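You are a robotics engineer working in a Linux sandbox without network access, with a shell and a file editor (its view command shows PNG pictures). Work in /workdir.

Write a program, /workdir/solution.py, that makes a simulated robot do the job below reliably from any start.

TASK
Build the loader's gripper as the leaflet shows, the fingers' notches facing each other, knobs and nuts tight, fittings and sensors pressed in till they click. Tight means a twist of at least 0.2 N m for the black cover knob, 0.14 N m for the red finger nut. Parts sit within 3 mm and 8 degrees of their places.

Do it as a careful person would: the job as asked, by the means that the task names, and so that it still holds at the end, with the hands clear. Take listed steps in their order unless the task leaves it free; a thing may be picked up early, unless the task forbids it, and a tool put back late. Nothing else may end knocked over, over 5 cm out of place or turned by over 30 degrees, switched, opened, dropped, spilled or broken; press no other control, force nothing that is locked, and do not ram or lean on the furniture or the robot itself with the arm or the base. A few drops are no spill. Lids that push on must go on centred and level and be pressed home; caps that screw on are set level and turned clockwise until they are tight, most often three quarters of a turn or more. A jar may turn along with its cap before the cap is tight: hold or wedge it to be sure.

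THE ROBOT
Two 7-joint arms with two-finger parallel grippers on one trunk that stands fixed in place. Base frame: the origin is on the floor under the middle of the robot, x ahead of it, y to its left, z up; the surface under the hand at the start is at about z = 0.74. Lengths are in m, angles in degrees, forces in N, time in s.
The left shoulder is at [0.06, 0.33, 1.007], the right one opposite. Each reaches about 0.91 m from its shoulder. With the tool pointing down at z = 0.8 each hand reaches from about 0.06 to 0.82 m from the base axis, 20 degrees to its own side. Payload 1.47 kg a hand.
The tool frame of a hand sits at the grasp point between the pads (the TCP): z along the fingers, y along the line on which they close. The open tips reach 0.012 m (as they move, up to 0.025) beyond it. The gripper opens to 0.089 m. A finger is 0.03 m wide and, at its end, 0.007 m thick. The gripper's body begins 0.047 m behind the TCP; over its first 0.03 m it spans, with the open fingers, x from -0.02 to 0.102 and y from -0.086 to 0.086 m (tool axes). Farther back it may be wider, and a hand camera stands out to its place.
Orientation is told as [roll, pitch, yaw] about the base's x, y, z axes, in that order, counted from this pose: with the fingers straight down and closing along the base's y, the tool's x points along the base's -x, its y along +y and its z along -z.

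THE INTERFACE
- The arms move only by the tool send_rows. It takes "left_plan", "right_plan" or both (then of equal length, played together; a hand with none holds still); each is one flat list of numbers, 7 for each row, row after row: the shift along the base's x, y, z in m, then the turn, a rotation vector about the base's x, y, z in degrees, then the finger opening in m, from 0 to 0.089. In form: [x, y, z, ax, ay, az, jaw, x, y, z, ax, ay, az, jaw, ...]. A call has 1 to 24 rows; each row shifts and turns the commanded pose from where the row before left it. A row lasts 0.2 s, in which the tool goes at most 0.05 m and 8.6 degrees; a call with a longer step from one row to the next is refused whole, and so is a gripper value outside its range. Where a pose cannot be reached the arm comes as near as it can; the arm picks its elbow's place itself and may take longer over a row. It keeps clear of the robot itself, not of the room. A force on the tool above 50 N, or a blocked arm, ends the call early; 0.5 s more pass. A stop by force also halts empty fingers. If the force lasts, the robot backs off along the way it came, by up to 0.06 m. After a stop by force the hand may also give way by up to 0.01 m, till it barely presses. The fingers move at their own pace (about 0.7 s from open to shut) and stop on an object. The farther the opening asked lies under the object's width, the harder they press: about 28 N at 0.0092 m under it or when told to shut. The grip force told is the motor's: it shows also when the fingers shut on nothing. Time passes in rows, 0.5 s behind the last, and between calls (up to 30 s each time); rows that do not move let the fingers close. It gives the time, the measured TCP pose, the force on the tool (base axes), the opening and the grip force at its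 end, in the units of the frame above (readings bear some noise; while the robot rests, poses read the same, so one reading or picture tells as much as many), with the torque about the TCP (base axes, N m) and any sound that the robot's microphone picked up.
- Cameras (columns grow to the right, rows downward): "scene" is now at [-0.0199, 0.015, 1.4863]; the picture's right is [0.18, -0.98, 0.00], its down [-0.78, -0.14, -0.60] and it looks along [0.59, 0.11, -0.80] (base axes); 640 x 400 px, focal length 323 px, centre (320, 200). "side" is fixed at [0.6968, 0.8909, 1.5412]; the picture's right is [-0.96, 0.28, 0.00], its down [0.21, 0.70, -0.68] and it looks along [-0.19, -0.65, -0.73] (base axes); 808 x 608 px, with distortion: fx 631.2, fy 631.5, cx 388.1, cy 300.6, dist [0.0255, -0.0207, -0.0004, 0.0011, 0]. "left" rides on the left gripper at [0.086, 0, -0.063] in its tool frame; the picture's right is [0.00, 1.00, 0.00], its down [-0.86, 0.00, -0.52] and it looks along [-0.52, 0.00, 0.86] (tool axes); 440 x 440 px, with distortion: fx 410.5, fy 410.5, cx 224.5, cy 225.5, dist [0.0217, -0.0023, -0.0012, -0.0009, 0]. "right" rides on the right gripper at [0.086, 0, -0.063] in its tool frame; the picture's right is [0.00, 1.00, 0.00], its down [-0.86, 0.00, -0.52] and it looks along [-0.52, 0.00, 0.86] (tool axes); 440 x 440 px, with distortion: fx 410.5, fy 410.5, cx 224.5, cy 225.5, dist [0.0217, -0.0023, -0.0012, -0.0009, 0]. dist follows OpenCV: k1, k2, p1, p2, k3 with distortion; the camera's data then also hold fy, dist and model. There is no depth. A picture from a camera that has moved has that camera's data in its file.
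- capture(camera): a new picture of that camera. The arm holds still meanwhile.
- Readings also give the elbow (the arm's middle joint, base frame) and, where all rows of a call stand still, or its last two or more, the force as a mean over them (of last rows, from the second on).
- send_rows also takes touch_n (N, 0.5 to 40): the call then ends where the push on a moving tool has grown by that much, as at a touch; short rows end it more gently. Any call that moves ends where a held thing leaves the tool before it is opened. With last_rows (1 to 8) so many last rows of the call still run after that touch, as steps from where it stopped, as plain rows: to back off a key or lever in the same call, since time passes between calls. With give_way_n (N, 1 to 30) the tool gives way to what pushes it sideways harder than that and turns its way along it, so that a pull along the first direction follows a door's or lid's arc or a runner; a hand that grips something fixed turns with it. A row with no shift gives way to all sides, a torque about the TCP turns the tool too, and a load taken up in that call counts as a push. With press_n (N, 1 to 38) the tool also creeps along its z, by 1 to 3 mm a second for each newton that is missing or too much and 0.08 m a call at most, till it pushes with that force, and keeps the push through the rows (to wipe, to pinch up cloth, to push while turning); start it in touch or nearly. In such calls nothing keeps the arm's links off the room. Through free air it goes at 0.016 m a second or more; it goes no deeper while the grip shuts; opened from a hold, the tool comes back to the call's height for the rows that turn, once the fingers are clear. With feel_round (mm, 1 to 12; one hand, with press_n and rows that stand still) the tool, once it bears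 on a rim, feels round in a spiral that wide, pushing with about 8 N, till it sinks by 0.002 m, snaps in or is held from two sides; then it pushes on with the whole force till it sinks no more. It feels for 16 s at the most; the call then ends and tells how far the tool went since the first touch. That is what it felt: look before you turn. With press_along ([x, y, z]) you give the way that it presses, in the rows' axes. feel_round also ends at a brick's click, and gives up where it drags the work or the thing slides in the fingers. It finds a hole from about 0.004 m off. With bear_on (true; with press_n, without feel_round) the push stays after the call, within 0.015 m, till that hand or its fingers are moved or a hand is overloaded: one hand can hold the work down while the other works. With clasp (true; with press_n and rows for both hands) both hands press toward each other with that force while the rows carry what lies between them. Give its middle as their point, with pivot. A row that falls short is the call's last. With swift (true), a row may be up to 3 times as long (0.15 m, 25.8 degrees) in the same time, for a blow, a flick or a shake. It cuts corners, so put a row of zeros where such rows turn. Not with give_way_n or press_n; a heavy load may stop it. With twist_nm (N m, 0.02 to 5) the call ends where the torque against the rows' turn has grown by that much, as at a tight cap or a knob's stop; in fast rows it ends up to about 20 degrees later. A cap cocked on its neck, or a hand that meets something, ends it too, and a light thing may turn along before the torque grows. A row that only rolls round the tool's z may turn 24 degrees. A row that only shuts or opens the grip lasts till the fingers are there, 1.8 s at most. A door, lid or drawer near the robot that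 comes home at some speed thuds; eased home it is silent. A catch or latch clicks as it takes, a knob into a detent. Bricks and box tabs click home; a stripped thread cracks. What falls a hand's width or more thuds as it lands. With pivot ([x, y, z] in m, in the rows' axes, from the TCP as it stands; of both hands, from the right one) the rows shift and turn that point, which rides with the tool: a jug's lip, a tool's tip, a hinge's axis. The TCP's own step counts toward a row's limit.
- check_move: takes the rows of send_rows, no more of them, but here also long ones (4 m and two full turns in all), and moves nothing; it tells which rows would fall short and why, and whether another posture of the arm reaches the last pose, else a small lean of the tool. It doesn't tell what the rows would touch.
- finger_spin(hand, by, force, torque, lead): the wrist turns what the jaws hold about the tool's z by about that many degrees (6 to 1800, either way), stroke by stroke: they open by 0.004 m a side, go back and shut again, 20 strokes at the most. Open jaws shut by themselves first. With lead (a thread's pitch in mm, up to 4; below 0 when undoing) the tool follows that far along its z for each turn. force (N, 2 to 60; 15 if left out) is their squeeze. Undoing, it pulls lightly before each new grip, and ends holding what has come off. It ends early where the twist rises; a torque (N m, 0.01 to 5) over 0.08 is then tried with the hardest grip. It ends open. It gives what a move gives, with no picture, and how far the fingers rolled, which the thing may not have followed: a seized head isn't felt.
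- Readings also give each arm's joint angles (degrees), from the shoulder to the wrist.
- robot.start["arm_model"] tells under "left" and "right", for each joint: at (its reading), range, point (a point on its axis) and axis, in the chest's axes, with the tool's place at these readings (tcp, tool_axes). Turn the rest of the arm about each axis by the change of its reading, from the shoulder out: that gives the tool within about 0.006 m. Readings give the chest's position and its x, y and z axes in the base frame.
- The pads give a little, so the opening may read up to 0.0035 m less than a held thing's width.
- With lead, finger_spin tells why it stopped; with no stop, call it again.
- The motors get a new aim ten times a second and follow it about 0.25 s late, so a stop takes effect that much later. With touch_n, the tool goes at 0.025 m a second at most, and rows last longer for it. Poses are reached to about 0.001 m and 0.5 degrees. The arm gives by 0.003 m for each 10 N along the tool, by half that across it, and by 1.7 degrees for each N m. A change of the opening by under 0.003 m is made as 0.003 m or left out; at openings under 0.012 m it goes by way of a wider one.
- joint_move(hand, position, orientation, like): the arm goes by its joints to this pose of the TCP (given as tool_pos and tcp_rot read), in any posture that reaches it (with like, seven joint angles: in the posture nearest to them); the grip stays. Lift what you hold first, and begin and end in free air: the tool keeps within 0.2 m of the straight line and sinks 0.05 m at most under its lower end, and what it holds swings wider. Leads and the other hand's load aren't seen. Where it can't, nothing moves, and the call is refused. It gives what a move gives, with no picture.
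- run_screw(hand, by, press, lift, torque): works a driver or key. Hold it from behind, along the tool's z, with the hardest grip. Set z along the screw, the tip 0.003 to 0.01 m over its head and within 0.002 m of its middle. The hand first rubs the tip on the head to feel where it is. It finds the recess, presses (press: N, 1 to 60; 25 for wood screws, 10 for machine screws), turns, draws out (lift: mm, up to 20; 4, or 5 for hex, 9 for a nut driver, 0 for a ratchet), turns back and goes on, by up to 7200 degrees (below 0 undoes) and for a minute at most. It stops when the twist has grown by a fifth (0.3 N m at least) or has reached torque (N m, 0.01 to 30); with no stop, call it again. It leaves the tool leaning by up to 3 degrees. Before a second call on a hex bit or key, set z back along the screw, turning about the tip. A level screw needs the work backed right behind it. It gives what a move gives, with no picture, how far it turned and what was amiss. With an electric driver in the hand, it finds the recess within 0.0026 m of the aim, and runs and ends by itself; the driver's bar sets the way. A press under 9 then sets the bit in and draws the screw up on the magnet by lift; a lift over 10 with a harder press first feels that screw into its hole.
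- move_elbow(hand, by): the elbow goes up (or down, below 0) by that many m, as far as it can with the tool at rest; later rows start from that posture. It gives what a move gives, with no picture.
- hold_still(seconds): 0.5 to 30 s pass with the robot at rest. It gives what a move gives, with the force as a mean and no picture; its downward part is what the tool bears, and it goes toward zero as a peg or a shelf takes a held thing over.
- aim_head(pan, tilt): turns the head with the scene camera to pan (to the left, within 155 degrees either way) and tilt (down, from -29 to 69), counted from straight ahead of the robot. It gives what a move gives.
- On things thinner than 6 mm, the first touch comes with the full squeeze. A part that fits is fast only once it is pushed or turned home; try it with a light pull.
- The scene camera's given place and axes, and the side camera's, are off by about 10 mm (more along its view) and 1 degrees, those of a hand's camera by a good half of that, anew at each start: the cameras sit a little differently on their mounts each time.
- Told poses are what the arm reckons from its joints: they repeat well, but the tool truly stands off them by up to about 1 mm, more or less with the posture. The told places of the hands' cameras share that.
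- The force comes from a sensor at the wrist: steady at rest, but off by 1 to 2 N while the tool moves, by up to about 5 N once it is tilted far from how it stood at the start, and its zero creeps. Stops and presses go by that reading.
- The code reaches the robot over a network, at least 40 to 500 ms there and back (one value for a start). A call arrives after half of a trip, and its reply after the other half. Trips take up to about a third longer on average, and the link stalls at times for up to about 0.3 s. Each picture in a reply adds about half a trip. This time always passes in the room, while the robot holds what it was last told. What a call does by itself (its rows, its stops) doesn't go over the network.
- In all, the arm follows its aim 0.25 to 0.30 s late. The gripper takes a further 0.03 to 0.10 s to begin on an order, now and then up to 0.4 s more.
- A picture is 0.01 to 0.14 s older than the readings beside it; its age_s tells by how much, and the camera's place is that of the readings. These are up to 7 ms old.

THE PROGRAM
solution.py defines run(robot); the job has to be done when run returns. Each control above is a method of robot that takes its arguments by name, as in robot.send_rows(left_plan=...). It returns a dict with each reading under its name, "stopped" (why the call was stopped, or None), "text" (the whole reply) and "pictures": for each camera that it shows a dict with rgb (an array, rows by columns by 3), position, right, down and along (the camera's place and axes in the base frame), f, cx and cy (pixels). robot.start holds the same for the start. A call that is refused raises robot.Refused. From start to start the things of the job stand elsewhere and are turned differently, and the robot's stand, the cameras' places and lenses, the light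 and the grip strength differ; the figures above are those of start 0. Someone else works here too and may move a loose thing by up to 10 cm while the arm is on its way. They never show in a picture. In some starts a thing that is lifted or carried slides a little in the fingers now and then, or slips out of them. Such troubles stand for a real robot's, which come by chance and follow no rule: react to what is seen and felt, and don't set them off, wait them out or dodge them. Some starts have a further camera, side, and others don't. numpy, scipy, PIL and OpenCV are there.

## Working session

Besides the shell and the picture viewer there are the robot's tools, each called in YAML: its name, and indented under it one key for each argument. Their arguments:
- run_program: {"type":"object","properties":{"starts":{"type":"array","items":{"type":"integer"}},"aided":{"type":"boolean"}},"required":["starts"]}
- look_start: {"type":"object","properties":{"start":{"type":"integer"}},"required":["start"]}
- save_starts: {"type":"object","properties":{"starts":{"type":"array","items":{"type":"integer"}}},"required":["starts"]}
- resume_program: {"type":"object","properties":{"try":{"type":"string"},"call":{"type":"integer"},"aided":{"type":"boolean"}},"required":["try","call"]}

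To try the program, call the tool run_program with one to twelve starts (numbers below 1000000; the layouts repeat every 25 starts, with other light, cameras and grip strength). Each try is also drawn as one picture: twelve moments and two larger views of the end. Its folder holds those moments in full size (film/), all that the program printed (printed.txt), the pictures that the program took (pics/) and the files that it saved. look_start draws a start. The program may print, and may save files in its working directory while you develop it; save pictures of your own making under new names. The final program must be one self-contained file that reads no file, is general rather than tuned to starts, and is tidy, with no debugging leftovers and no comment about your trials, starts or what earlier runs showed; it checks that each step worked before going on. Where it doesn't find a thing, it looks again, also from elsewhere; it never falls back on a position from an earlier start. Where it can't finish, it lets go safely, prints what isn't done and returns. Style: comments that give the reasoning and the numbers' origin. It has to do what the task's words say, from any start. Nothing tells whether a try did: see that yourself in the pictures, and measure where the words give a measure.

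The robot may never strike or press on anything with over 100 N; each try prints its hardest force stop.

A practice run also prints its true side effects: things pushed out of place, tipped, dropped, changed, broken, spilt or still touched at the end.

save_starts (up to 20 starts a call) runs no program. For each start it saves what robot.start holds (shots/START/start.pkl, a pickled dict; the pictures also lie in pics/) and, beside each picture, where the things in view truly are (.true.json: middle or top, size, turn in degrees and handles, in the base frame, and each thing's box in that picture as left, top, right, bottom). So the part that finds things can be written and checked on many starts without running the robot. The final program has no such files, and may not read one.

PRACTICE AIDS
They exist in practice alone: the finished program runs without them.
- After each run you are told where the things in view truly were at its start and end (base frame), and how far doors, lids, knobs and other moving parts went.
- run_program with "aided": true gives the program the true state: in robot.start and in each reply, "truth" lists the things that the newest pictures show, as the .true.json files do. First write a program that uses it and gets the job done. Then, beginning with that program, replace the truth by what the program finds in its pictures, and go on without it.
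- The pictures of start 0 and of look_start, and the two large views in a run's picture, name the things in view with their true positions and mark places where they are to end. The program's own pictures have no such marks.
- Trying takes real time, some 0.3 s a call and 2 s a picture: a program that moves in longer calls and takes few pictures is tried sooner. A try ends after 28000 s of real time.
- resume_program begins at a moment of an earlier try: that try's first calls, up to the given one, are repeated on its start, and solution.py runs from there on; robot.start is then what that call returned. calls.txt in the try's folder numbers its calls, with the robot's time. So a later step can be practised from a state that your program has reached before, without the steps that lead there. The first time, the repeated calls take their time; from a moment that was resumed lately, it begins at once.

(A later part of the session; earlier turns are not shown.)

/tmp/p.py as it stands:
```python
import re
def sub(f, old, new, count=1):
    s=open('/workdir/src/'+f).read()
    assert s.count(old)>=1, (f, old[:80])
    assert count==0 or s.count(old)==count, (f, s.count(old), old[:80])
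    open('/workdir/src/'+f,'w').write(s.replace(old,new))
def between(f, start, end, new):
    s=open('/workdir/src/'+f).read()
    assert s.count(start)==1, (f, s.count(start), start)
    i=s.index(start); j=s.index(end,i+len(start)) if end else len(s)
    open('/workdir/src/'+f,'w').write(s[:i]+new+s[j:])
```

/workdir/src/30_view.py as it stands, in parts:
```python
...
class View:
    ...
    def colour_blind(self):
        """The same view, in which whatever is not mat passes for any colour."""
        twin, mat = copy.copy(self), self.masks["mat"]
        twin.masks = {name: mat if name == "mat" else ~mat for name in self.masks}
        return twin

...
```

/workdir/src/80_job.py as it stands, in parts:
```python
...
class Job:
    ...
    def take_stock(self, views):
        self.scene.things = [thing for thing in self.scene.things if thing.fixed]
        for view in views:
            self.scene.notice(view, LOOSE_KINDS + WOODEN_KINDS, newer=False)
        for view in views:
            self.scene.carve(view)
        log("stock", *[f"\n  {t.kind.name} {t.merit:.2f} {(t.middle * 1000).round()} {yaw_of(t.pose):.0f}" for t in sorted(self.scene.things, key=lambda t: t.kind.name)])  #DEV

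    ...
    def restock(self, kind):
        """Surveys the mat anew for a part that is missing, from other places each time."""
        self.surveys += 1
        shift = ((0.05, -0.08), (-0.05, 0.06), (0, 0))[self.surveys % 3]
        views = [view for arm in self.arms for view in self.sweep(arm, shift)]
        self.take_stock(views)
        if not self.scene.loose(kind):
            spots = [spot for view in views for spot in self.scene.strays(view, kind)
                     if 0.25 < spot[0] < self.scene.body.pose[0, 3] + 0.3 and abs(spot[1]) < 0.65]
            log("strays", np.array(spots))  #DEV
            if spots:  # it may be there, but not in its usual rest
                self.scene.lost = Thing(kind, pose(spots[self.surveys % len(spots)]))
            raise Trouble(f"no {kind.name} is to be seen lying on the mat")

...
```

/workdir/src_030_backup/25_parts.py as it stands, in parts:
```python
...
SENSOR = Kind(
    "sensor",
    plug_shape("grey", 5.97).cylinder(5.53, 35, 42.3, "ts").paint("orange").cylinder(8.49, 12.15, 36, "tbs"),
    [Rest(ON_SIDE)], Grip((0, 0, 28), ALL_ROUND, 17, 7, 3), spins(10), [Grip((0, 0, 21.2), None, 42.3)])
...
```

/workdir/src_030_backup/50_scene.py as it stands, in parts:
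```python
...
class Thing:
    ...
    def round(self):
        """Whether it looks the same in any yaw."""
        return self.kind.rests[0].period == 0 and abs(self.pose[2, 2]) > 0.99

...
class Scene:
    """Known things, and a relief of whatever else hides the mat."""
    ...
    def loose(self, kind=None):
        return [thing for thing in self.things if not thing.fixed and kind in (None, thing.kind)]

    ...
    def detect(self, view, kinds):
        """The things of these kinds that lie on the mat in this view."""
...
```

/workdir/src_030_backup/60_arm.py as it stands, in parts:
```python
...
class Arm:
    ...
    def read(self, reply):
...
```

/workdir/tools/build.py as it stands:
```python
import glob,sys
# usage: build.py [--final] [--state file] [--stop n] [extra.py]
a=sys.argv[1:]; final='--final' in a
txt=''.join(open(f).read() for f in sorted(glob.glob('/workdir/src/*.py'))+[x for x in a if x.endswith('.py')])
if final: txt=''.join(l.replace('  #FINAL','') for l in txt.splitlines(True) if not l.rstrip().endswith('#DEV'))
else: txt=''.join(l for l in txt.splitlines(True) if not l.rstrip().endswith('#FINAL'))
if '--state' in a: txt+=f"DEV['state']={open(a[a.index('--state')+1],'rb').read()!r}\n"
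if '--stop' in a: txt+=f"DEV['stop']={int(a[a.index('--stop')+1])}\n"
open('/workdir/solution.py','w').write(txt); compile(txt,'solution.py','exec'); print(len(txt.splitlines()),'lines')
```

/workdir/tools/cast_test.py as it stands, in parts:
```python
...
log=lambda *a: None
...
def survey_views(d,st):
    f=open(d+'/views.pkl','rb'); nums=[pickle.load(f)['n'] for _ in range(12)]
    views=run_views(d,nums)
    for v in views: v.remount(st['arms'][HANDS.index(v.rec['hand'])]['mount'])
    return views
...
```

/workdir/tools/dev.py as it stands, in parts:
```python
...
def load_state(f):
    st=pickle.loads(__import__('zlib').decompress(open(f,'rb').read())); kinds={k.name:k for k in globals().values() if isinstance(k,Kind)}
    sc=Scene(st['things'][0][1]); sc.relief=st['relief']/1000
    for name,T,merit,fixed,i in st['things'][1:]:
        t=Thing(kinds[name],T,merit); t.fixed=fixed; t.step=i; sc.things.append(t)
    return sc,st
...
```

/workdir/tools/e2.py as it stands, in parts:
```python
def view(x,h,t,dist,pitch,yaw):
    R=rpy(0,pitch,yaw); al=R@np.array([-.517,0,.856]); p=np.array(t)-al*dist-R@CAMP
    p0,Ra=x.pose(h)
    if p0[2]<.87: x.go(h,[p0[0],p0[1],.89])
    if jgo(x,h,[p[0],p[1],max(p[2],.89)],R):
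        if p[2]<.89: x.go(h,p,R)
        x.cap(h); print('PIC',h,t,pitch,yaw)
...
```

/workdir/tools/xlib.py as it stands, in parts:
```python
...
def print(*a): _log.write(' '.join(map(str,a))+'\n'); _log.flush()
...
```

```bash
cd /workdir && python3 - <<'E'
exec(open('tools/p.py').read())
sub('80_job.py','''        self.take_stock(views)
        if not self.scene.loose(kind):
            spots''','''        self.take_stock(views)
        if not self.scene.loose(kind):
            # Odd light may have changed its colour. By outline alone a part has a merit over 0.4, clutter under 0.3.
            found = [thing for view in views for thing in self.scene.detect(view.colour_blind(), (kind,))]
            log("BLIND", [(round(t.merit, 2), t.middle) for t in found])  #DEV
            self.scene.things += sorted((thing for thing in found if thing.merit > 0.35), key=lambda t: -t.merit)[:1]
        if not self.scene.loose(kind):
            spots''')
E
cat > exp/blind.py <<'E'

# ---- dev only: blanks some colours, to practise the search by outline
_masks = colour_masks
def colour_masks(rgb):
    m = _masks(rgb)
    for name in ('red', 'orange', 'light', 'dark'): m[name] = np.zeros_like(m[name])
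    return m
E
python3 - <<'E'
import sys; __name__='m'
exec(open('/workdir/tools/cast_test.py').read())
ref,st=load_state('runs/025_start100/state0.z'); print([t.middle for t in ref.loose(SENSOR)])
job=Job.__new__(Job); job.scene=Scene(ref.body.pose); job.take_stock(survey_views('runs/025_start100',st)); print([t.middle for t in job.scene.loose(SENSOR)])
E
python3 tools/build.py exp/blind.py
```

```text
[array([ 0.593, -0.046,  0.749])]
[array([0.468, 0.173, 0.749]), array([ 0.593, -0.046,  0.749])]
2638 lines
```

run_program:
  starts: [151,140]

```text
start 151: the program ran to its end; ended at 2637 s after 1422 calls; force stops 0; side effects: none; picture: runs/034_start151/film.png
truly, at the start (base frame, m): brass pinion middle [0.691, -0.054, 0.754], turned 49.0 degrees; slotted cover middle [0.705, 0.227, 0.757], turned -81.0 degrees; rack slide middle [0.435, 0.022, 0.767], turned 13.0 degrees; blue riser block middle [0.776, -0.085, 0.746], turned 70.0 degrees; notched finger middle [0.767, -0.144, 0.747], turned 21.0 degrees; rack slide middle [0.532, 0.254, 0.767], turned -54.0 degrees; blue riser block middle [0.498, -0.064, 0.746], turned 48.0 degrees; notched finger middle [0.564, -0.327, 0.747], turned -159.0 degrees; black cover knob middle [0.391, 0.14, 0.748], turned -133.0 degrees; red finger nut middle [0.442, -0.119, 0.748], turned 84.0 degrees; brass air fitting middle [0.541, -0.244, 0.748], turned -142.0 degrees; orange jaw sensor middle [0.447, -0.292, 0.748], turned 55.0 degrees; black cover knob middle [0.692, 0.07, 0.748], turned 96.0 degrees; red finger nut middle [0.699, -0.118, 0.748], turned 154.0 degrees; brass air fitting middle [0.638, -0.306, 0.748], turned 31.0 degrees; orange jaw sensor middle [0.494, -0.12, 0.748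], turned 162.0 degrees
truly, at the end (base frame, m): brass pinion middle [0.62, -0.05, 0.79], turned 53.0 degrees; slotted cover middle [0.621, -0.05, 0.791], turned -90.0 degrees; rack slide middle [0.62, -0.034, 0.803], turned 90.0 degrees; blue riser block middle [0.621, -0.103, 0.801], turned 180.0 degrees; notched finger middle [0.621, -0.009, 0.814], turned 90.0 degrees; rack slide middle [0.62, -0.066, 0.803], turned -90.0 degrees; blue riser block middle [0.621, 0.003, 0.801], turned -1.0 degrees; notched finger middle [0.62, -0.091, 0.814], turned -89.0 degrees; black cover knob middle [0.62, 0.048, 0.802], turned -175.0 degrees; red finger nut middle [0.62, 0.003, 0.83], turned 119.0 degrees; brass air fitting middle [0.57, -0.024, 0.774], turned 90.0 degrees; orange jaw sensor middle [0.57, -0.13, 0.78], turned 172.0 degrees; black cover knob middle [0.62, -0.148, 0.802], turned 50.0 degrees; red finger nut middle [0.62, -0.103, 0.83], turned 159.0 degrees; brass air fitting middle [0.57, -0.076, 0.774], turned 90.0 degrees; orange jaw sensor middle [0.57, 0.03, 0.78], turned 168.0 degrees
The gripper is built.

start 140: the program ran to its end; ended at 2660 s after 1582 calls; force stops 0; side effects: none; picture: runs/034_start140/film.png
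truly, at the start (base frame, m): brass pinion middle [0.698, 0.162, 0.754], turned 114.0 degrees; slotted cover middle [0.717, 0.339, 0.757], turned -81.0 degrees; rack slide middle [0.302, 0.186, 0.767], turned -121.0 degrees; blue riser block middle [0.701, 0.042, 0.746], turned 94.0 degrees; notched finger middle [0.399, 0.064, 0.747], turned -106.0 degrees; rack slide middle [0.6, 0.431, 0.767], turned 6.0 degrees; blue riser block middle [0.533, -0.325, 0.746], turned -132.0 degrees; notched finger middle [0.798, -0.259, 0.747], turned -52.0 degrees; black cover knob middle [0.426, 0.162, 0.748], turned -146.0 degrees; red finger nut middle [0.751, -0.14, 0.748], turned -102.0 degrees; brass air fitting middle [0.752, 0.129, 0.748], turned 101.0 degrees; orange jaw sensor middle [0.573, -0.228, 0.748], turned -76.0 degrees; black cover knob middle [0.628, 0.307, 0.748], turned -45.0 degrees; red finger nut middle [0.583, -0.298, 0.748], turned 59.0 degrees; brass air fitting middle [0.696, -0.005, 0.748], turned -18.0 degrees; orange jaw sensor middle [0.638, -0.156, 0.748], turned -43.0 degrees
truly, at the end (base frame, m): brass pinion middle [0.62, 0.05, 0.79], turned 103.0 degrees; slotted cover middle [0.62, 0.05, 0.791], turned -90.0 degrees; rack slide middle [0.62, 0.035, 0.803], turned -91.0 degrees; blue riser block middle [0.621, 0.103, 0.801], turned 0.0 degrees; notched finger middle [0.621, 0.091, 0.814], turned 90.0 degrees; rack slide middle [0.62, 0.066, 0.803], turned 90.0 degrees; blue riser block middle [0.62, -0.002, 0.801], turned -90.0 degrees; notched finger middle [0.62, 0.01, 0.814], turned -90.0 degrees; black cover knob middle [0.62, 0.148, 0.802], turned 174.0 degrees; red finger nut middle [0.62, 0.103, 0.83], turned -6.0 degrees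; brass air fitting middle [0.57, 0.076, 0.774], turned 150.0 degrees; orange jaw sensor middle [0.57, -0.03, 0.78], turned 180.0 degrees; black cover knob middle [0.62, -0.048, 0.802], turned -98.0 degrees; red finger nut middle [0.62, -0.002, 0.83], turned -11.0 degrees; brass air fitting middle [0.57, 0.024, 0.774], turned 90.0 degrees; orange jaw sensor middle [0.57, 0.13, 0.78], turned -161.0 degrees
Trouble: the rack is no longer where it was seen
Trouble: the notched finger slipped out of the fingers
Trouble: the fitting slipped out of the fingers
Trouble: the sensor slipped out of the fingers
The gripper is built.
```

save_starts:
  starts: [1000,1001,1002,1003,1004,1005,1006,1007,1008,1009,1010,1011,1012,1013,1014,1015,1016,1017,1018,1019]

```text
shots/1000: start.pkl, pics/000_scene.true.json, pics/000_right.true.json, pics/000_left.true.json, pics/000_side.true.json
shots/1001: start.pkl, pics/000_scene.true.json, pics/000_right.true.json, pics/000_left.true.json, pics/000_side.true.json
shots/1002: start.pkl, pics/000_scene.true.json, pics/000_right.true.json, pics/000_left.true.json, pics/000_side.true.json
shots/1003: start.pkl, pics/000_scene.true.json, pics/000_right.true.json, pics/000_left.true.json, pics/000_side.true.json
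shots/1004: start.pkl, pics/000_scene.true.json, pics/000_right.true.json, pics/000_left.true.json, pics/000_side.true.json
shots/1005: start.pkl, pics/000_scene.true.json, pics/000_right.true.json, pics/000_left.true.json, pics/000_side.true.json
shots/1006: start.pkl, pics/000_scene.true.json, pics/000_right.true.json, pics/000_left.true.json, pics/000_side.true.json
shots/1007: start.pkl, pics/000_scene.true.json, pics/000_right.true.json, pics/000_left.true.json, pics/000_side.true.json
shots/1008: start.pkl, pics/000_scene.true.json, pics/000_right.true.json, pics/000_left.true.json, pics/000_side.true.json
shots/1009: start.pkl, pics/000_scene.true.json, pics/000_right.true.json, pics/000_left.true.json, pics/000_side.true.json
shots/1010: start.pkl, pics/000_scene.true.json, pics/000_right.true.json, pics/000_left.true.json, pics/000_side.true.json
shots/1011: start.pkl, pics/000_scene.true.json, pics/000_right.true.json, pics/000_left.true.json, pics/000_side.true.json
shots/1012: start.pkl, pics/000_scene.true.json, pics/000_right.true.json, pics/000_left.true.json, pics/000_side.true.json
shots/1013: start.pkl, pics/000_scene.true.json, pics/000_right.true.json, pics/000_left.true.json, pics/000_side.true.json
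shots/1014: start.pkl, pics/000_scene.true.json, pics/000_right.true.json, pics/000_left.true.json, pics/000_side.true.json
shots/1015: start.pkl, pics/000_scene.true.json, pics/000_right.true.json, pics/000_left.true.json, pics/000_side.true.json
shots/1016: start.pkl, pics/000_scene.true.json, pics/000_right.true.json, pics/000_left.true.json, pics/000_side.true.json
shots/1017: start.pkl, pics/000_scene.true.json, pics/000_right.true.json, pics/000_left.true.json, pics/000_side.true.json
shots/1018: start.pkl, pics/000_scene.true.json, pics/000_right.true.json, pics/000_left.true.json, pics/000_side.true.json
shots/1019: start.pkl, pics/000_scene.true.json, pics/000_right.true.json, pics/000_left.true.json, pics/000_side.true.json
```

```bash
cd /workdir
grep -h "HUNT\|BLIND\|TROUBLE\|strays" runs/034_start140/log.txt | cut -c1-170 | head -40
```

```text
BLIND [(np.float64(0.77), array([0.6006, 0.4306, 0.7676])), (np.float64(0.81), array([0.6005, 0.4307, 0.7676])), (np.float64(0.76), array([0.3028, 0.1859, 0.7676])), (np.
BLIND [(np.float64(0.8), array([0.3027, 0.1857, 0.7676])), (np.float64(0.52), array([0.3023, 0.1863, 0.7676]))]
TROUBLE the rack is no longer where it was seen 
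BLIND [(np.float64(0.29), array([0.3755, 0.2358, 0.7676])), (np.float64(0.21), array([0.7324, 0.2794, 0.7676])), (np.float64(0.81), array([0.3758, 0.2352, 0.7676]))]
BLIND [(np.float64(0.65), array([0.7176, 0.3388, 0.7571]))]
BLIND [(np.float64(0.38), array([0.6285, 0.3065, 0.7479])), (np.float64(0.53), array([0.6278, 0.3072, 0.7479])), (np.float64(0.46), array([ 0.7512, -0.1404,  0.7479])), (
BLIND [(np.float64(0.48), array([0.6285, 0.3063, 0.7479])), (np.float64(0.5), array([0.6282, 0.3069, 0.7479])), (np.float64(0.48), array([0.6281, 0.3068, 0.7479])), (np.f
BLIND [(np.float64(0.85), array([0.3994, 0.0646, 0.7471])), (np.float64(0.63), array([ 0.799 , -0.2594,  0.7471])), (np.float64(0.68), array([ 0.7983, -0.2598,  0.7471]))
TROUBLE the notched finger slipped out of the fingers 
  HUNT notched finger 0.14 merit 1.391 [517.6867  57.6219 746.7629] from [507.7966  60.6426 789.0224] tipped 0.8707 [711, 715, 718] [0.9587 0.837  0.7166]
  HUNT notched finger 0.025 merit 1.433 [517.5817  57.6246 746.7654] from [517.6867  57.6219 746.7629] tipped 0.2715 [722, 725, 727] [0.9064 0.8516 0.7658]
BLIND [(np.float64(0.76), array([ 0.799 , -0.2596,  0.7471])), (np.float64(0.5), array([ 0.7975, -0.2591,  0.7471]))]
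BLIND [(np.float64(0.93), array([ 0.7515, -0.1402,  0.748 ])), (np.float64(0.25), array([ 0.5756, -0.2258,  0.748 ])), (np.float64(0.24), array([ 0.6387, -0.1526,  0.748 
BLIND [(np.float64(0.74), array([ 0.5838, -0.2979,  0.748 ])), (np.float64(0.23), array([ 0.5734, -0.2255,  0.748 ])), (np.float64(0.22), array([ 0.6372, -0.1552,  0.748 
TROUBLE the fitting slipped out of the fingers 
  HUNT fitting 0.14 merit 1.33 [424.4217 -22.8291 747.8726] from [449.842   -1.8201 778.9675] tipped 0.482 [1183, 1187, 1190] [0.8659 0.8605 0.8026]
  HUNT fitting 0.025 merit 1.382 [424.2689 -22.5656 748.1708] from [424.4217 -22.8291 747.8726] tipped 0.6309 [1194, 1197, 1199] [0.8242 0.8495 0.7839]
BLIND [(np.float64(0.38), array([ 0.6386, -0.1565,  0.7486])), (np.float64(0.55), array([ 0.6388, -0.1566,  0.7486])), (np.float64(0.52), array([ 0.5735, -0.2286,  0.7486
TROUBLE the sensor slipped out of the fingers 
  HUNT sensor 0.14 merit 0.7063 [465.2643  -4.4215 749.0998] from [491.871  -21.9957 777.4534] tipped 3.552 [1432, 1436, 1439] [0.6316 0.5698 0.6521]
  HUNT sensor 0.025 merit 0.9035 [464.701   -4.3255 748.3995] from [465.2643  -4.4215 749.0998] tipped 1.073 [1449, 1452, 1454] [0.7366 0.7124 0.7193]
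BLIND [(np.float64(0.57), array([ 0.5738, -0.2285,  0.7486])), (np.float64(0.52), array([ 0.5745, -0.2291,  0.7486])), (np.float64(0.55), array([ 0.574 , -0.2287,  0.7486
```

save_starts:
  starts: [1020,1021,1022,1023,1024,1025,1026,1027,1028,1029,1030,1031,1032,1033,1034,1035,1036,1037,1038,1039]

```text
shots/1020: start.pkl, pics/000_scene.true.json, pics/000_right.true.json, pics/000_left.true.json, pics/000_side.true.json
shots/1021: start.pkl, pics/000_scene.true.json, pics/000_right.true.json, pics/000_left.true.json, pics/000_side.true.json
shots/1022: start.pkl, pics/000_scene.true.json, pics/000_right.true.json, pics/000_left.true.json, pics/000_side.true.json
shots/1023: start.pkl, pics/000_scene.true.json, pics/000_right.true.json, pics/000_left.true.json, pics/000_side.true.json
shots/1024: start.pkl, pics/000_scene.true.json, pics/000_right.true.json, pics/000_left.true.json, pics/000_side.true.json
shots/1025: start.pkl, pics/000_scene.true.json, pics/000_right.true.json, pics/000_left.true.json, pics/000_side.true.json
shots/1026: start.pkl, pics/000_scene.true.json, pics/000_right.true.json, pics/000_left.true.json, pics/000_side.true.json
shots/1027: start.pkl, pics/000_scene.true.json, pics/000_right.true.json, pics/000_left.true.json, pics/000_side.true.json
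shots/1028: start.pkl, pics/000_scene.true.json, pics/000_right.true.json, pics/000_left.true.json, pics/000_side.true.json
shots/1029: start.pkl, pics/000_scene.true.json, pics/000_right.true.json, pics/000_left.true.json, pics/000_side.true.json
shots/1030: start.pkl, pics/000_scene.true.json, pics/000_right.true.json, pics/000_left.true.json, pics/000_side.true.json
shots/1031: start.pkl, pics/000_scene.true.json, pics/000_right.true.json, pics/000_left.true.json, pics/000_side.true.json
shots/1032: start.pkl, pics/000_scene.true.json, pics/000_right.true.json, pics/000_left.true.json, pics/000_side.true.json
shots/1033: start.pkl, pics/000_scene.true.json, pics/000_right.true.json, pics/000_left.true.json, pics/000_side.true.json
shots/1034: start.pkl, pics/000_scene.true.json, pics/000_right.true.json, pics/000_left.true.json, pics/000_side.true.json
shots/1035: start.pkl, pics/000_scene.true.json, pics/000_right.true.json, pics/000_left.true.json, pics/000_side.true.json
shots/1036: start.pkl, pics/000_scene.true.json, pics/000_right.true.json, pics/000_left.true.json, pics/000_side.true.json
shots/1037: start.pkl, pics/000_scene.true.json, pics/000_right.true.json, pics/000_left.true.json, pics/000_side.true.json
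shots/1038: start.pkl, pics/000_scene.true.json, pics/000_right.true.json, pics/000_left.true.json, pics/000_side.true.json
shots/1039: start.pkl, pics/000_scene.true.json, pics/000_right.true.json, pics/000_left.true.json, pics/000_side.true.json
```

save_starts:
  starts: [1040,1041,1042,1043,1044,1045,1046,1047,1048,1049,1050,1051,1052,1053,1054,1055,1056,1057,1058,1059]

```text
shots/1040: start.pkl, pics/000_scene.true.json, pics/000_right.true.json, pics/000_left.true.json, pics/000_side.true.json
shots/1041: start.pkl, pics/000_scene.true.json, pics/000_right.true.json, pics/000_left.true.json, pics/000_side.true.json
shots/1042: start.pkl, pics/000_scene.true.json, pics/000_right.true.json, pics/000_left.true.json, pics/000_side.true.json
shots/1043: start.pkl, pics/000_scene.true.json, pics/000_right.true.json, pics/000_left.true.json, pics/000_side.true.json
shots/1044: start.pkl, pics/000_scene.true.json, pics/000_right.true.json, pics/000_left.true.json, pics/000_side.true.json
shots/1045: start.pkl, pics/000_scene.true.json, pics/000_right.true.json, pics/000_left.true.json, pics/000_side.true.json
shots/1046: start.pkl, pics/000_scene.true.json, pics/000_right.true.json, pics/000_left.true.json, pics/000_side.true.json
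shots/1047: start.pkl, pics/000_scene.true.json, pics/000_right.true.json, pics/000_left.true.json, pics/000_side.true.json
shots/1048: start.pkl, pics/000_scene.true.json, pics/000_right.true.json, pics/000_left.true.json, pics/000_side.true.json
shots/1049: start.pkl, pics/000_scene.true.json, pics/000_right.true.json, pics/000_left.true.json, pics/000_side.true.json
shots/1050: start.pkl, pics/000_scene.true.json, pics/000_right.true.json, pics/000_left.true.json, pics/000_side.true.json
shots/1051: start.pkl, pics/000_scene.true.json, pics/000_right.true.json, pics/000_left.true.json, pics/000_side.true.json
shots/1052: start.pkl, pics/000_scene.true.json, pics/000_right.true.json, pics/000_left.true.json, pics/000_side.true.json
shots/1053: start.pkl, pics/000_scene.true.json, pics/000_right.true.json, pics/000_left.true.json, pics/000_side.true.json
shots/1054: start.pkl, pics/000_scene.true.json, pics/000_right.true.json, pics/000_left.true.json, pics/000_side.true.json
shots/1055: start.pkl, pics/000_scene.true.json, pics/000_right.true.json, pics/000_left.true.json, pics/000_side.true.json
shots/1056: start.pkl, pics/000_scene.true.json, pics/000_right.true.json, pics/000_left.true.json, pics/000_side.true.json
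shots/1057: start.pkl, pics/000_scene.true.json, pics/000_right.true.json, pics/000_left.true.json, pics/000_side.true.json
shots/1058: start.pkl, pics/000_scene.true.json, pics/000_right.true.json, pics/000_left.true.json, pics/000_side.true.json
shots/1059: start.pkl, pics/000_scene.true.json, pics/000_right.true.json, pics/000_left.true.json, pics/000_side.true.json
```

save_starts:
  starts: [1060,1061,1062,1063,1064,1065,1066,1067,1068,1069,1070,1071,1072,1073,1074,1075,1076,1077,1078,1079]

```text
shots/1060: start.pkl, pics/000_scene.true.json, pics/000_right.true.json, pics/000_left.true.json, pics/000_side.true.json
shots/1061: start.pkl, pics/000_scene.true.json, pics/000_right.true.json, pics/000_left.true.json, pics/000_side.true.json
shots/1062: start.pkl, pics/000_scene.true.json, pics/000_right.true.json, pics/000_left.true.json, pics/000_side.true.json
shots/1063: start.pkl, pics/000_scene.true.json, pics/000_right.true.json, pics/000_left.true.json, pics/000_side.true.json
shots/1064: start.pkl, pics/000_scene.true.json, pics/000_right.true.json, pics/000_left.true.json, pics/000_side.true.json
shots/1065: start.pkl, pics/000_scene.true.json, pics/000_right.true.json, pics/000_left.true.json, pics/000_side.true.json
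shots/1066: start.pkl, pics/000_scene.true.json, pics/000_right.true.json, pics/000_left.true.json, pics/000_side.true.json
shots/1067: start.pkl, pics/000_scene.true.json, pics/000_right.true.json, pics/000_left.true.json, pics/000_side.true.json
shots/1068: start.pkl, pics/000_scene.true.json, pics/000_right.true.json, pics/000_left.true.json, pics/000_side.true.json
shots/1069: start.pkl, pics/000_scene.true.json, pics/000_right.true.json, pics/000_left.true.json, pics/000_side.true.json
shots/1070: start.pkl, pics/000_scene.true.json, pics/000_right.true.json, pics/000_left.true.json, pics/000_side.true.json
shots/1071: start.pkl, pics/000_scene.true.json, pics/000_right.true.json, pics/000_left.true.json, pics/000_side.true.json
shots/1072: start.pkl, pics/000_scene.true.json, pics/000_right.true.json, pics/000_left.true.json, pics/000_side.true.json
shots/1073: start.pkl, pics/000_scene.true.json, pics/000_right.true.json, pics/000_left.true.json, pics/000_side.true.json
shots/1074: start.pkl, pics/000_scene.true.json, pics/000_right.true.json, pics/000_left.true.json, pics/000_side.true.json
shots/1075: start.pkl, pics/000_scene.true.json, pics/000_right.true.json, pics/000_left.true.json, pics/000_side.true.json
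shots/1076: start.pkl, pics/000_scene.true.json, pics/000_right.true.json, pics/000_left.true.json, pics/000_side.true.json
shots/1077: start.pkl, pics/000_scene.true.json, pics/000_right.true.json, pics/000_left.true.json, pics/000_side.true.json
shots/1078: start.pkl, pics/000_scene.true.json, pics/000_right.true.json, pics/000_left.true.json, pics/000_side.true.json
shots/1079: start.pkl, pics/000_scene.true.json, pics/000_right.true.json, pics/000_left.true.json, pics/000_side.true.json
```

save_starts:
  starts: [1080,1081,1082,1083,1084,1085,1086,1087,1088,1089,1090,1091,1092,1093,1094,1095,1096,1097,1098,1099]

```text
shots/1080: start.pkl, pics/000_scene.true.json, pics/000_right.true.json, pics/000_left.true.json, pics/000_side.true.json
shots/1081: start.pkl, pics/000_scene.true.json, pics/000_right.true.json, pics/000_left.true.json, pics/000_side.true.json
shots/1082: start.pkl, pics/000_scene.true.json, pics/000_right.true.json, pics/000_left.true.json, pics/000_side.true.json
shots/1083: start.pkl, pics/000_scene.true.json, pics/000_right.true.json, pics/000_left.true.json, pics/000_side.true.json
shots/1084: start.pkl, pics/000_scene.true.json, pics/000_right.true.json, pics/000_left.true.json, pics/000_side.true.json
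shots/1085: start.pkl, pics/000_scene.true.json, pics/000_right.true.json, pics/000_left.true.json, pics/000_side.true.json
shots/1086: start.pkl, pics/000_scene.true.json, pics/000_right.true.json, pics/000_left.true.json, pics/000_side.true.json
shots/1087: start.pkl, pics/000_scene.true.json, pics/000_right.true.json, pics/000_left.true.json, pics/000_side.true.json
shots/1088: start.pkl, pics/000_scene.true.json, pics/000_right.true.json, pics/000_left.true.json, pics/000_side.true.json
shots/1089: start.pkl, pics/000_scene.true.json, pics/000_right.true.json, pics/000_left.true.json, pics/000_side.true.json
shots/1090: start.pkl, pics/000_scene.true.json, pics/000_right.true.json, pics/000_left.true.json, pics/000_side.true.json
shots/1091: start.pkl, pics/000_scene.true.json, pics/000_right.true.json, pics/000_left.true.json, pics/000_side.true.json
shots/1092: start.pkl, pics/000_scene.true.json, pics/000_right.true.json, pics/000_left.true.json, pics/000_side.true.json
shots/1093: start.pkl, pics/000_scene.true.json, pics/000_right.true.json, pics/000_left.true.json, pics/000_side.true.json
shots/1094: start.pkl, pics/000_scene.true.json, pics/000_right.true.json, pics/000_left.true.json, pics/000_side.true.json
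shots/1095: start.pkl, pics/000_scene.true.json, pics/000_right.true.json, pics/000_left.true.json, pics/000_side.true.json
shots/1096: start.pkl, pics/000_scene.true.json, pics/000_right.true.json, pics/000_left.true.json, pics/000_side.true.json
shots/1097: start.pkl, pics/000_scene.true.json, pics/000_right.true.json, pics/000_left.true.json, pics/000_side.true.json
shots/1098: start.pkl, pics/000_scene.true.json, pics/000_right.true.json, pics/000_left.true.json, pics/000_side.true.json
shots/1099: start.pkl, pics/000_scene.true.json, pics/000_right.true.json, pics/000_left.true.json, pics/000_side.true.json
```

save_starts:
  starts: [1100,1101,1102,1103,1104,1105,1106,1107,1108,1109,1110,1111,1112,1113,1114,1115,1116,1117,1118,1119]

```text
shots/1100: start.pkl, pics/000_scene.true.json, pics/000_right.true.json, pics/000_left.true.json, pics/000_side.true.json
shots/1101: start.pkl, pics/000_scene.true.json, pics/000_right.true.json, pics/000_left.true.json, pics/000_side.true.json
shots/1102: start.pkl, pics/000_scene.true.json, pics/000_right.true.json, pics/000_left.true.json, pics/000_side.true.json
shots/1103: start.pkl, pics/000_scene.true.json, pics/000_right.true.json, pics/000_left.true.json, pics/000_side.true.json
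shots/1104: start.pkl, pics/000_scene.true.json, pics/000_right.true.json, pics/000_left.true.json, pics/000_side.true.json
shots/1105: start.pkl, pics/000_scene.true.json, pics/000_right.true.json, pics/000_left.true.json, pics/000_side.true.json
shots/1106: start.pkl, pics/000_scene.true.json, pics/000_right.true.json, pics/000_left.true.json, pics/000_side.true.json
shots/1107: start.pkl, pics/000_scene.true.json, pics/000_right.true.json, pics/000_left.true.json, pics/000_side.true.json
shots/1108: start.pkl, pics/000_scene.true.json, pics/000_right.true.json, pics/000_left.true.json, pics/000_side.true.json
shots/1109: start.pkl, pics/000_scene.true.json, pics/000_right.true.json, pics/000_left.true.json, pics/000_side.true.json
shots/1110: start.pkl, pics/000_scene.true.json, pics/000_right.true.json, pics/000_left.true.json, pics/000_side.true.json
shots/1111: start.pkl, pics/000_scene.true.json, pics/000_right.true.json, pics/000_left.true.json, pics/000_side.true.json
shots/1112: start.pkl, pics/000_scene.true.json, pics/000_right.true.json, pics/000_left.true.json, pics/000_side.true.json
shots/1113: start.pkl, pics/000_scene.true.json, pics/000_right.true.json, pics/000_left.true.json, pics/000_side.true.json
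shots/1114: start.pkl, pics/000_scene.true.json, pics/000_right.true.json, pics/000_left.true.json, pics/000_side.true.json
shots/1115: start.pkl, pics/000_scene.true.json, pics/000_right.true.json, pics/000_left.true.json, pics/000_side.true.json
shots/1116: start.pkl, pics/000_scene.true.json, pics/000_right.true.json, pics/000_left.true.json, pics/000_side.true.json
shots/1117: start.pkl, pics/000_scene.true.json, pics/000_right.true.json, pics/000_left.true.json, pics/000_side.true.json
shots/1118: start.pkl, pics/000_scene.true.json, pics/000_right.true.json, pics/000_left.true.json, pics/000_side.true.json
shots/1119: start.pkl, pics/000_scene.true.json, pics/000_right.true.json, pics/000_left.true.json, pics/000_side.true.json
```

save_starts:
  starts: [1120,1121,1122,1123,1124,1125,1126,1127,1128,1129,1130,1131,1132,1133,1134,1135,1136,1137,1138,1139]

```text
shots/1120: start.pkl, pics/000_scene.true.json, pics/000_right.true.json, pics/000_left.true.json, pics/000_side.true.json
shots/1121: start.pkl, pics/000_scene.true.json, pics/000_right.true.json, pics/000_left.true.json, pics/000_side.true.json
shots/1122: start.pkl, pics/000_scene.true.json, pics/000_right.true.json, pics/000_left.true.json, pics/000_side.true.json
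shots/1123: start.pkl, pics/000_scene.true.json, pics/000_right.true.json, pics/000_left.true.json, pics/000_side.true.json
shots/1124: start.pkl, pics/000_scene.true.json, pics/000_right.true.json, pics/000_left.true.json, pics/000_side.true.json
shots/1125: start.pkl, pics/000_scene.true.json, pics/000_right.true.json, pics/000_left.true.json, pics/000_side.true.json
shots/1126: start.pkl, pics/000_scene.true.json, pics/000_right.true.json, pics/000_left.true.json, pics/000_side.true.json
shots/1127: start.pkl, pics/000_scene.true.json, pics/000_right.true.json, pics/000_left.true.json, pics/000_side.true.json
shots/1128: start.pkl, pics/000_scene.true.json, pics/000_right.true.json, pics/000_left.true.json, pics/000_side.true.json
shots/1129: start.pkl, pics/000_scene.true.json, pics/000_right.true.json, pics/000_left.true.json, pics/000_side.true.json
shots/1130: start.pkl, pics/000_scene.true.json, pics/000_right.true.json, pics/000_left.true.json, pics/000_side.true.json
shots/1131: start.pkl, pics/000_scene.true.json, pics/000_right.true.json, pics/000_left.true.json, pics/000_side.true.json
shots/1132: start.pkl, pics/000_scene.true.json, pics/000_right.true.json, pics/000_left.true.json, pics/000_side.true.json
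shots/1133: start.pkl, pics/000_scene.true.json, pics/000_right.true.json, pics/000_left.true.json, pics/000_side.true.json
shots/1134: start.pkl, pics/000_scene.true.json, pics/000_right.true.json, pics/000_left.true.json, pics/000_side.true.json
shots/1135: start.pkl, pics/000_scene.true.json, pics/000_right.true.json, pics/000_left.true.json, pics/000_side.true.json
shots/1136: start.pkl, pics/000_scene.true.json, pics/000_right.true.json, pics/000_left.true.json, pics/000_side.true.json
shots/1137: start.pkl, pics/000_scene.true.json, pics/000_right.true.json, pics/000_left.true.json, pics/000_side.true.json
shots/1138: start.pkl, pics/000_scene.true.json, pics/000_right.true.json, pics/000_left.true.json, pics/000_side.true.json
shots/1139: start.pkl, pics/000_scene.true.json, pics/000_right.true.json, pics/000_left.true.json, pics/000_side.true.json
```

```bash
cd /workdir && cat > tools/cams.py <<'E'
import glob,cv2,numpy as np,json
np.set_printoptions(precision=2,suppress=True,linewidth=200)
def measure(p):
    rgb=cv2.imread(p)[:,:,::-1].astype(np.float32)
    red, green, blue = np.moveaxis(np.log(cv2.GaussianBlur(rgb, (0, 0), 0.7) + 6), -1, 0)
    u, v = red - green, blue - green
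    mat = (u + v < -0.2) & (np.abs(u - v) < 0.4) & (green > 3.6)
    for _ in range(2):
        u0, v0 = np.median(u[mat]), np.median(v[mat]); mat = np.hypot(u - u0, v - v0) < 0.13
    core=cv2.erode(mat.astype(np.uint8),np.ones((9,9),np.uint8))>0
    g=rgb[...,1]; noise=1.48*np.median(np.abs((g-cv2.GaussianBlur(g,(0,0),1.5))[core])); lev=np.median(g[mat])
    gr=lambda s: np.hypot(*np.gradient(cv2.GaussianBlur(g,(0,0),s)))
    a,b=gr(0.5),gr(2.0); sharp=np.percentile(a,99.5)/np.percentile(b,99.5)
    return u0-v0,u0+v0,lev,100*noise/lev,sharp
rows={}
for d in sorted(glob.glob('shots/1???'))+sorted(glob.glob('runs/*_start*')):
    s=int(d.split('start')[-1].split('/')[-1])
    for h in ('left','right'):
        for p in glob.glob(f'{d}/pics/000_{h}.png'): rows.setdefault((s,h[0]),measure(p))
A=np.array(list(rows.values())); K=list(rows); print(len(A)); print(np.percentile(A,[0,2,50,98,100],axis=0))
for i,name in enumerate(('warm','u+v','level','noise','sharp')):
    o=np.argsort(A[:,i]); f=lambda js:' '.join(f'{K[j][0]}{K[j][1]}:{A[j,i]:.2f}' for j in js)
    print(name,'low',f(o[:6]),'| high',f(o[::-1][:7]))
E
python3 tools/cams.py
```

```text
492
[[ -0.22  -0.51  68.     0.65   1.67]
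 [ -0.12  -0.48  87.82   0.72   1.74]
 [  0.    -0.43 109.     1.13   2.16]
 [  0.13  -0.37 138.18   2.22   2.63]
 [  0.23  -0.35 187.     2.58   2.8 ]]
warm low 0l:-0.22 1037r:-0.16 108l:-0.15 95r:-0.14 0r:-0.14 1132l:-0.14 | high 140r:0.23 151l:0.18 5r:0.16 1078r:0.16 1009l:0.15 1125l:0.14 13l:0.13
u+v low 151l:-0.51 1068r:-0.50 49r:-0.50 127r:-0.50 131r:-0.49 1074r:-0.49 | high 1124r:-0.35 18l:-0.35 6l:-0.35 70l:-0.36 108l:-0.36 48l:-0.36 1113l:-0.36
level low 1036l:68.00 1111r:77.00 110r:81.00 1111l:82.00 1103l:83.00 1012l:83.00 | high 1066r:187.00 1101l:163.00 151l:153.00 1074l:149.00 100l:148.00 45l:146.00 1114r:145.00
noise low 1109l:0.65 148l:0.66 1088r:0.68 130r:0.68 155l:0.68 1051l:0.68 | high 1041l:2.58 1027r:2.46 1036l:2.35 1033r:2.33 144l:2.29 1098l:2.27 1017r:2.26
sharp low 137l:1.67 130r:1.69 119r:1.70 148r:1.71 1130r:1.73 1058r:1.73 | high 1066l:2.80 1046l:2.78 1056l:2.77 1048l:2.75 1126r:2.72 6l:2.68 1131l:2.68
```

```bash
cd /workdir && python3 tools/build.py
```

```text
2631 lines
```

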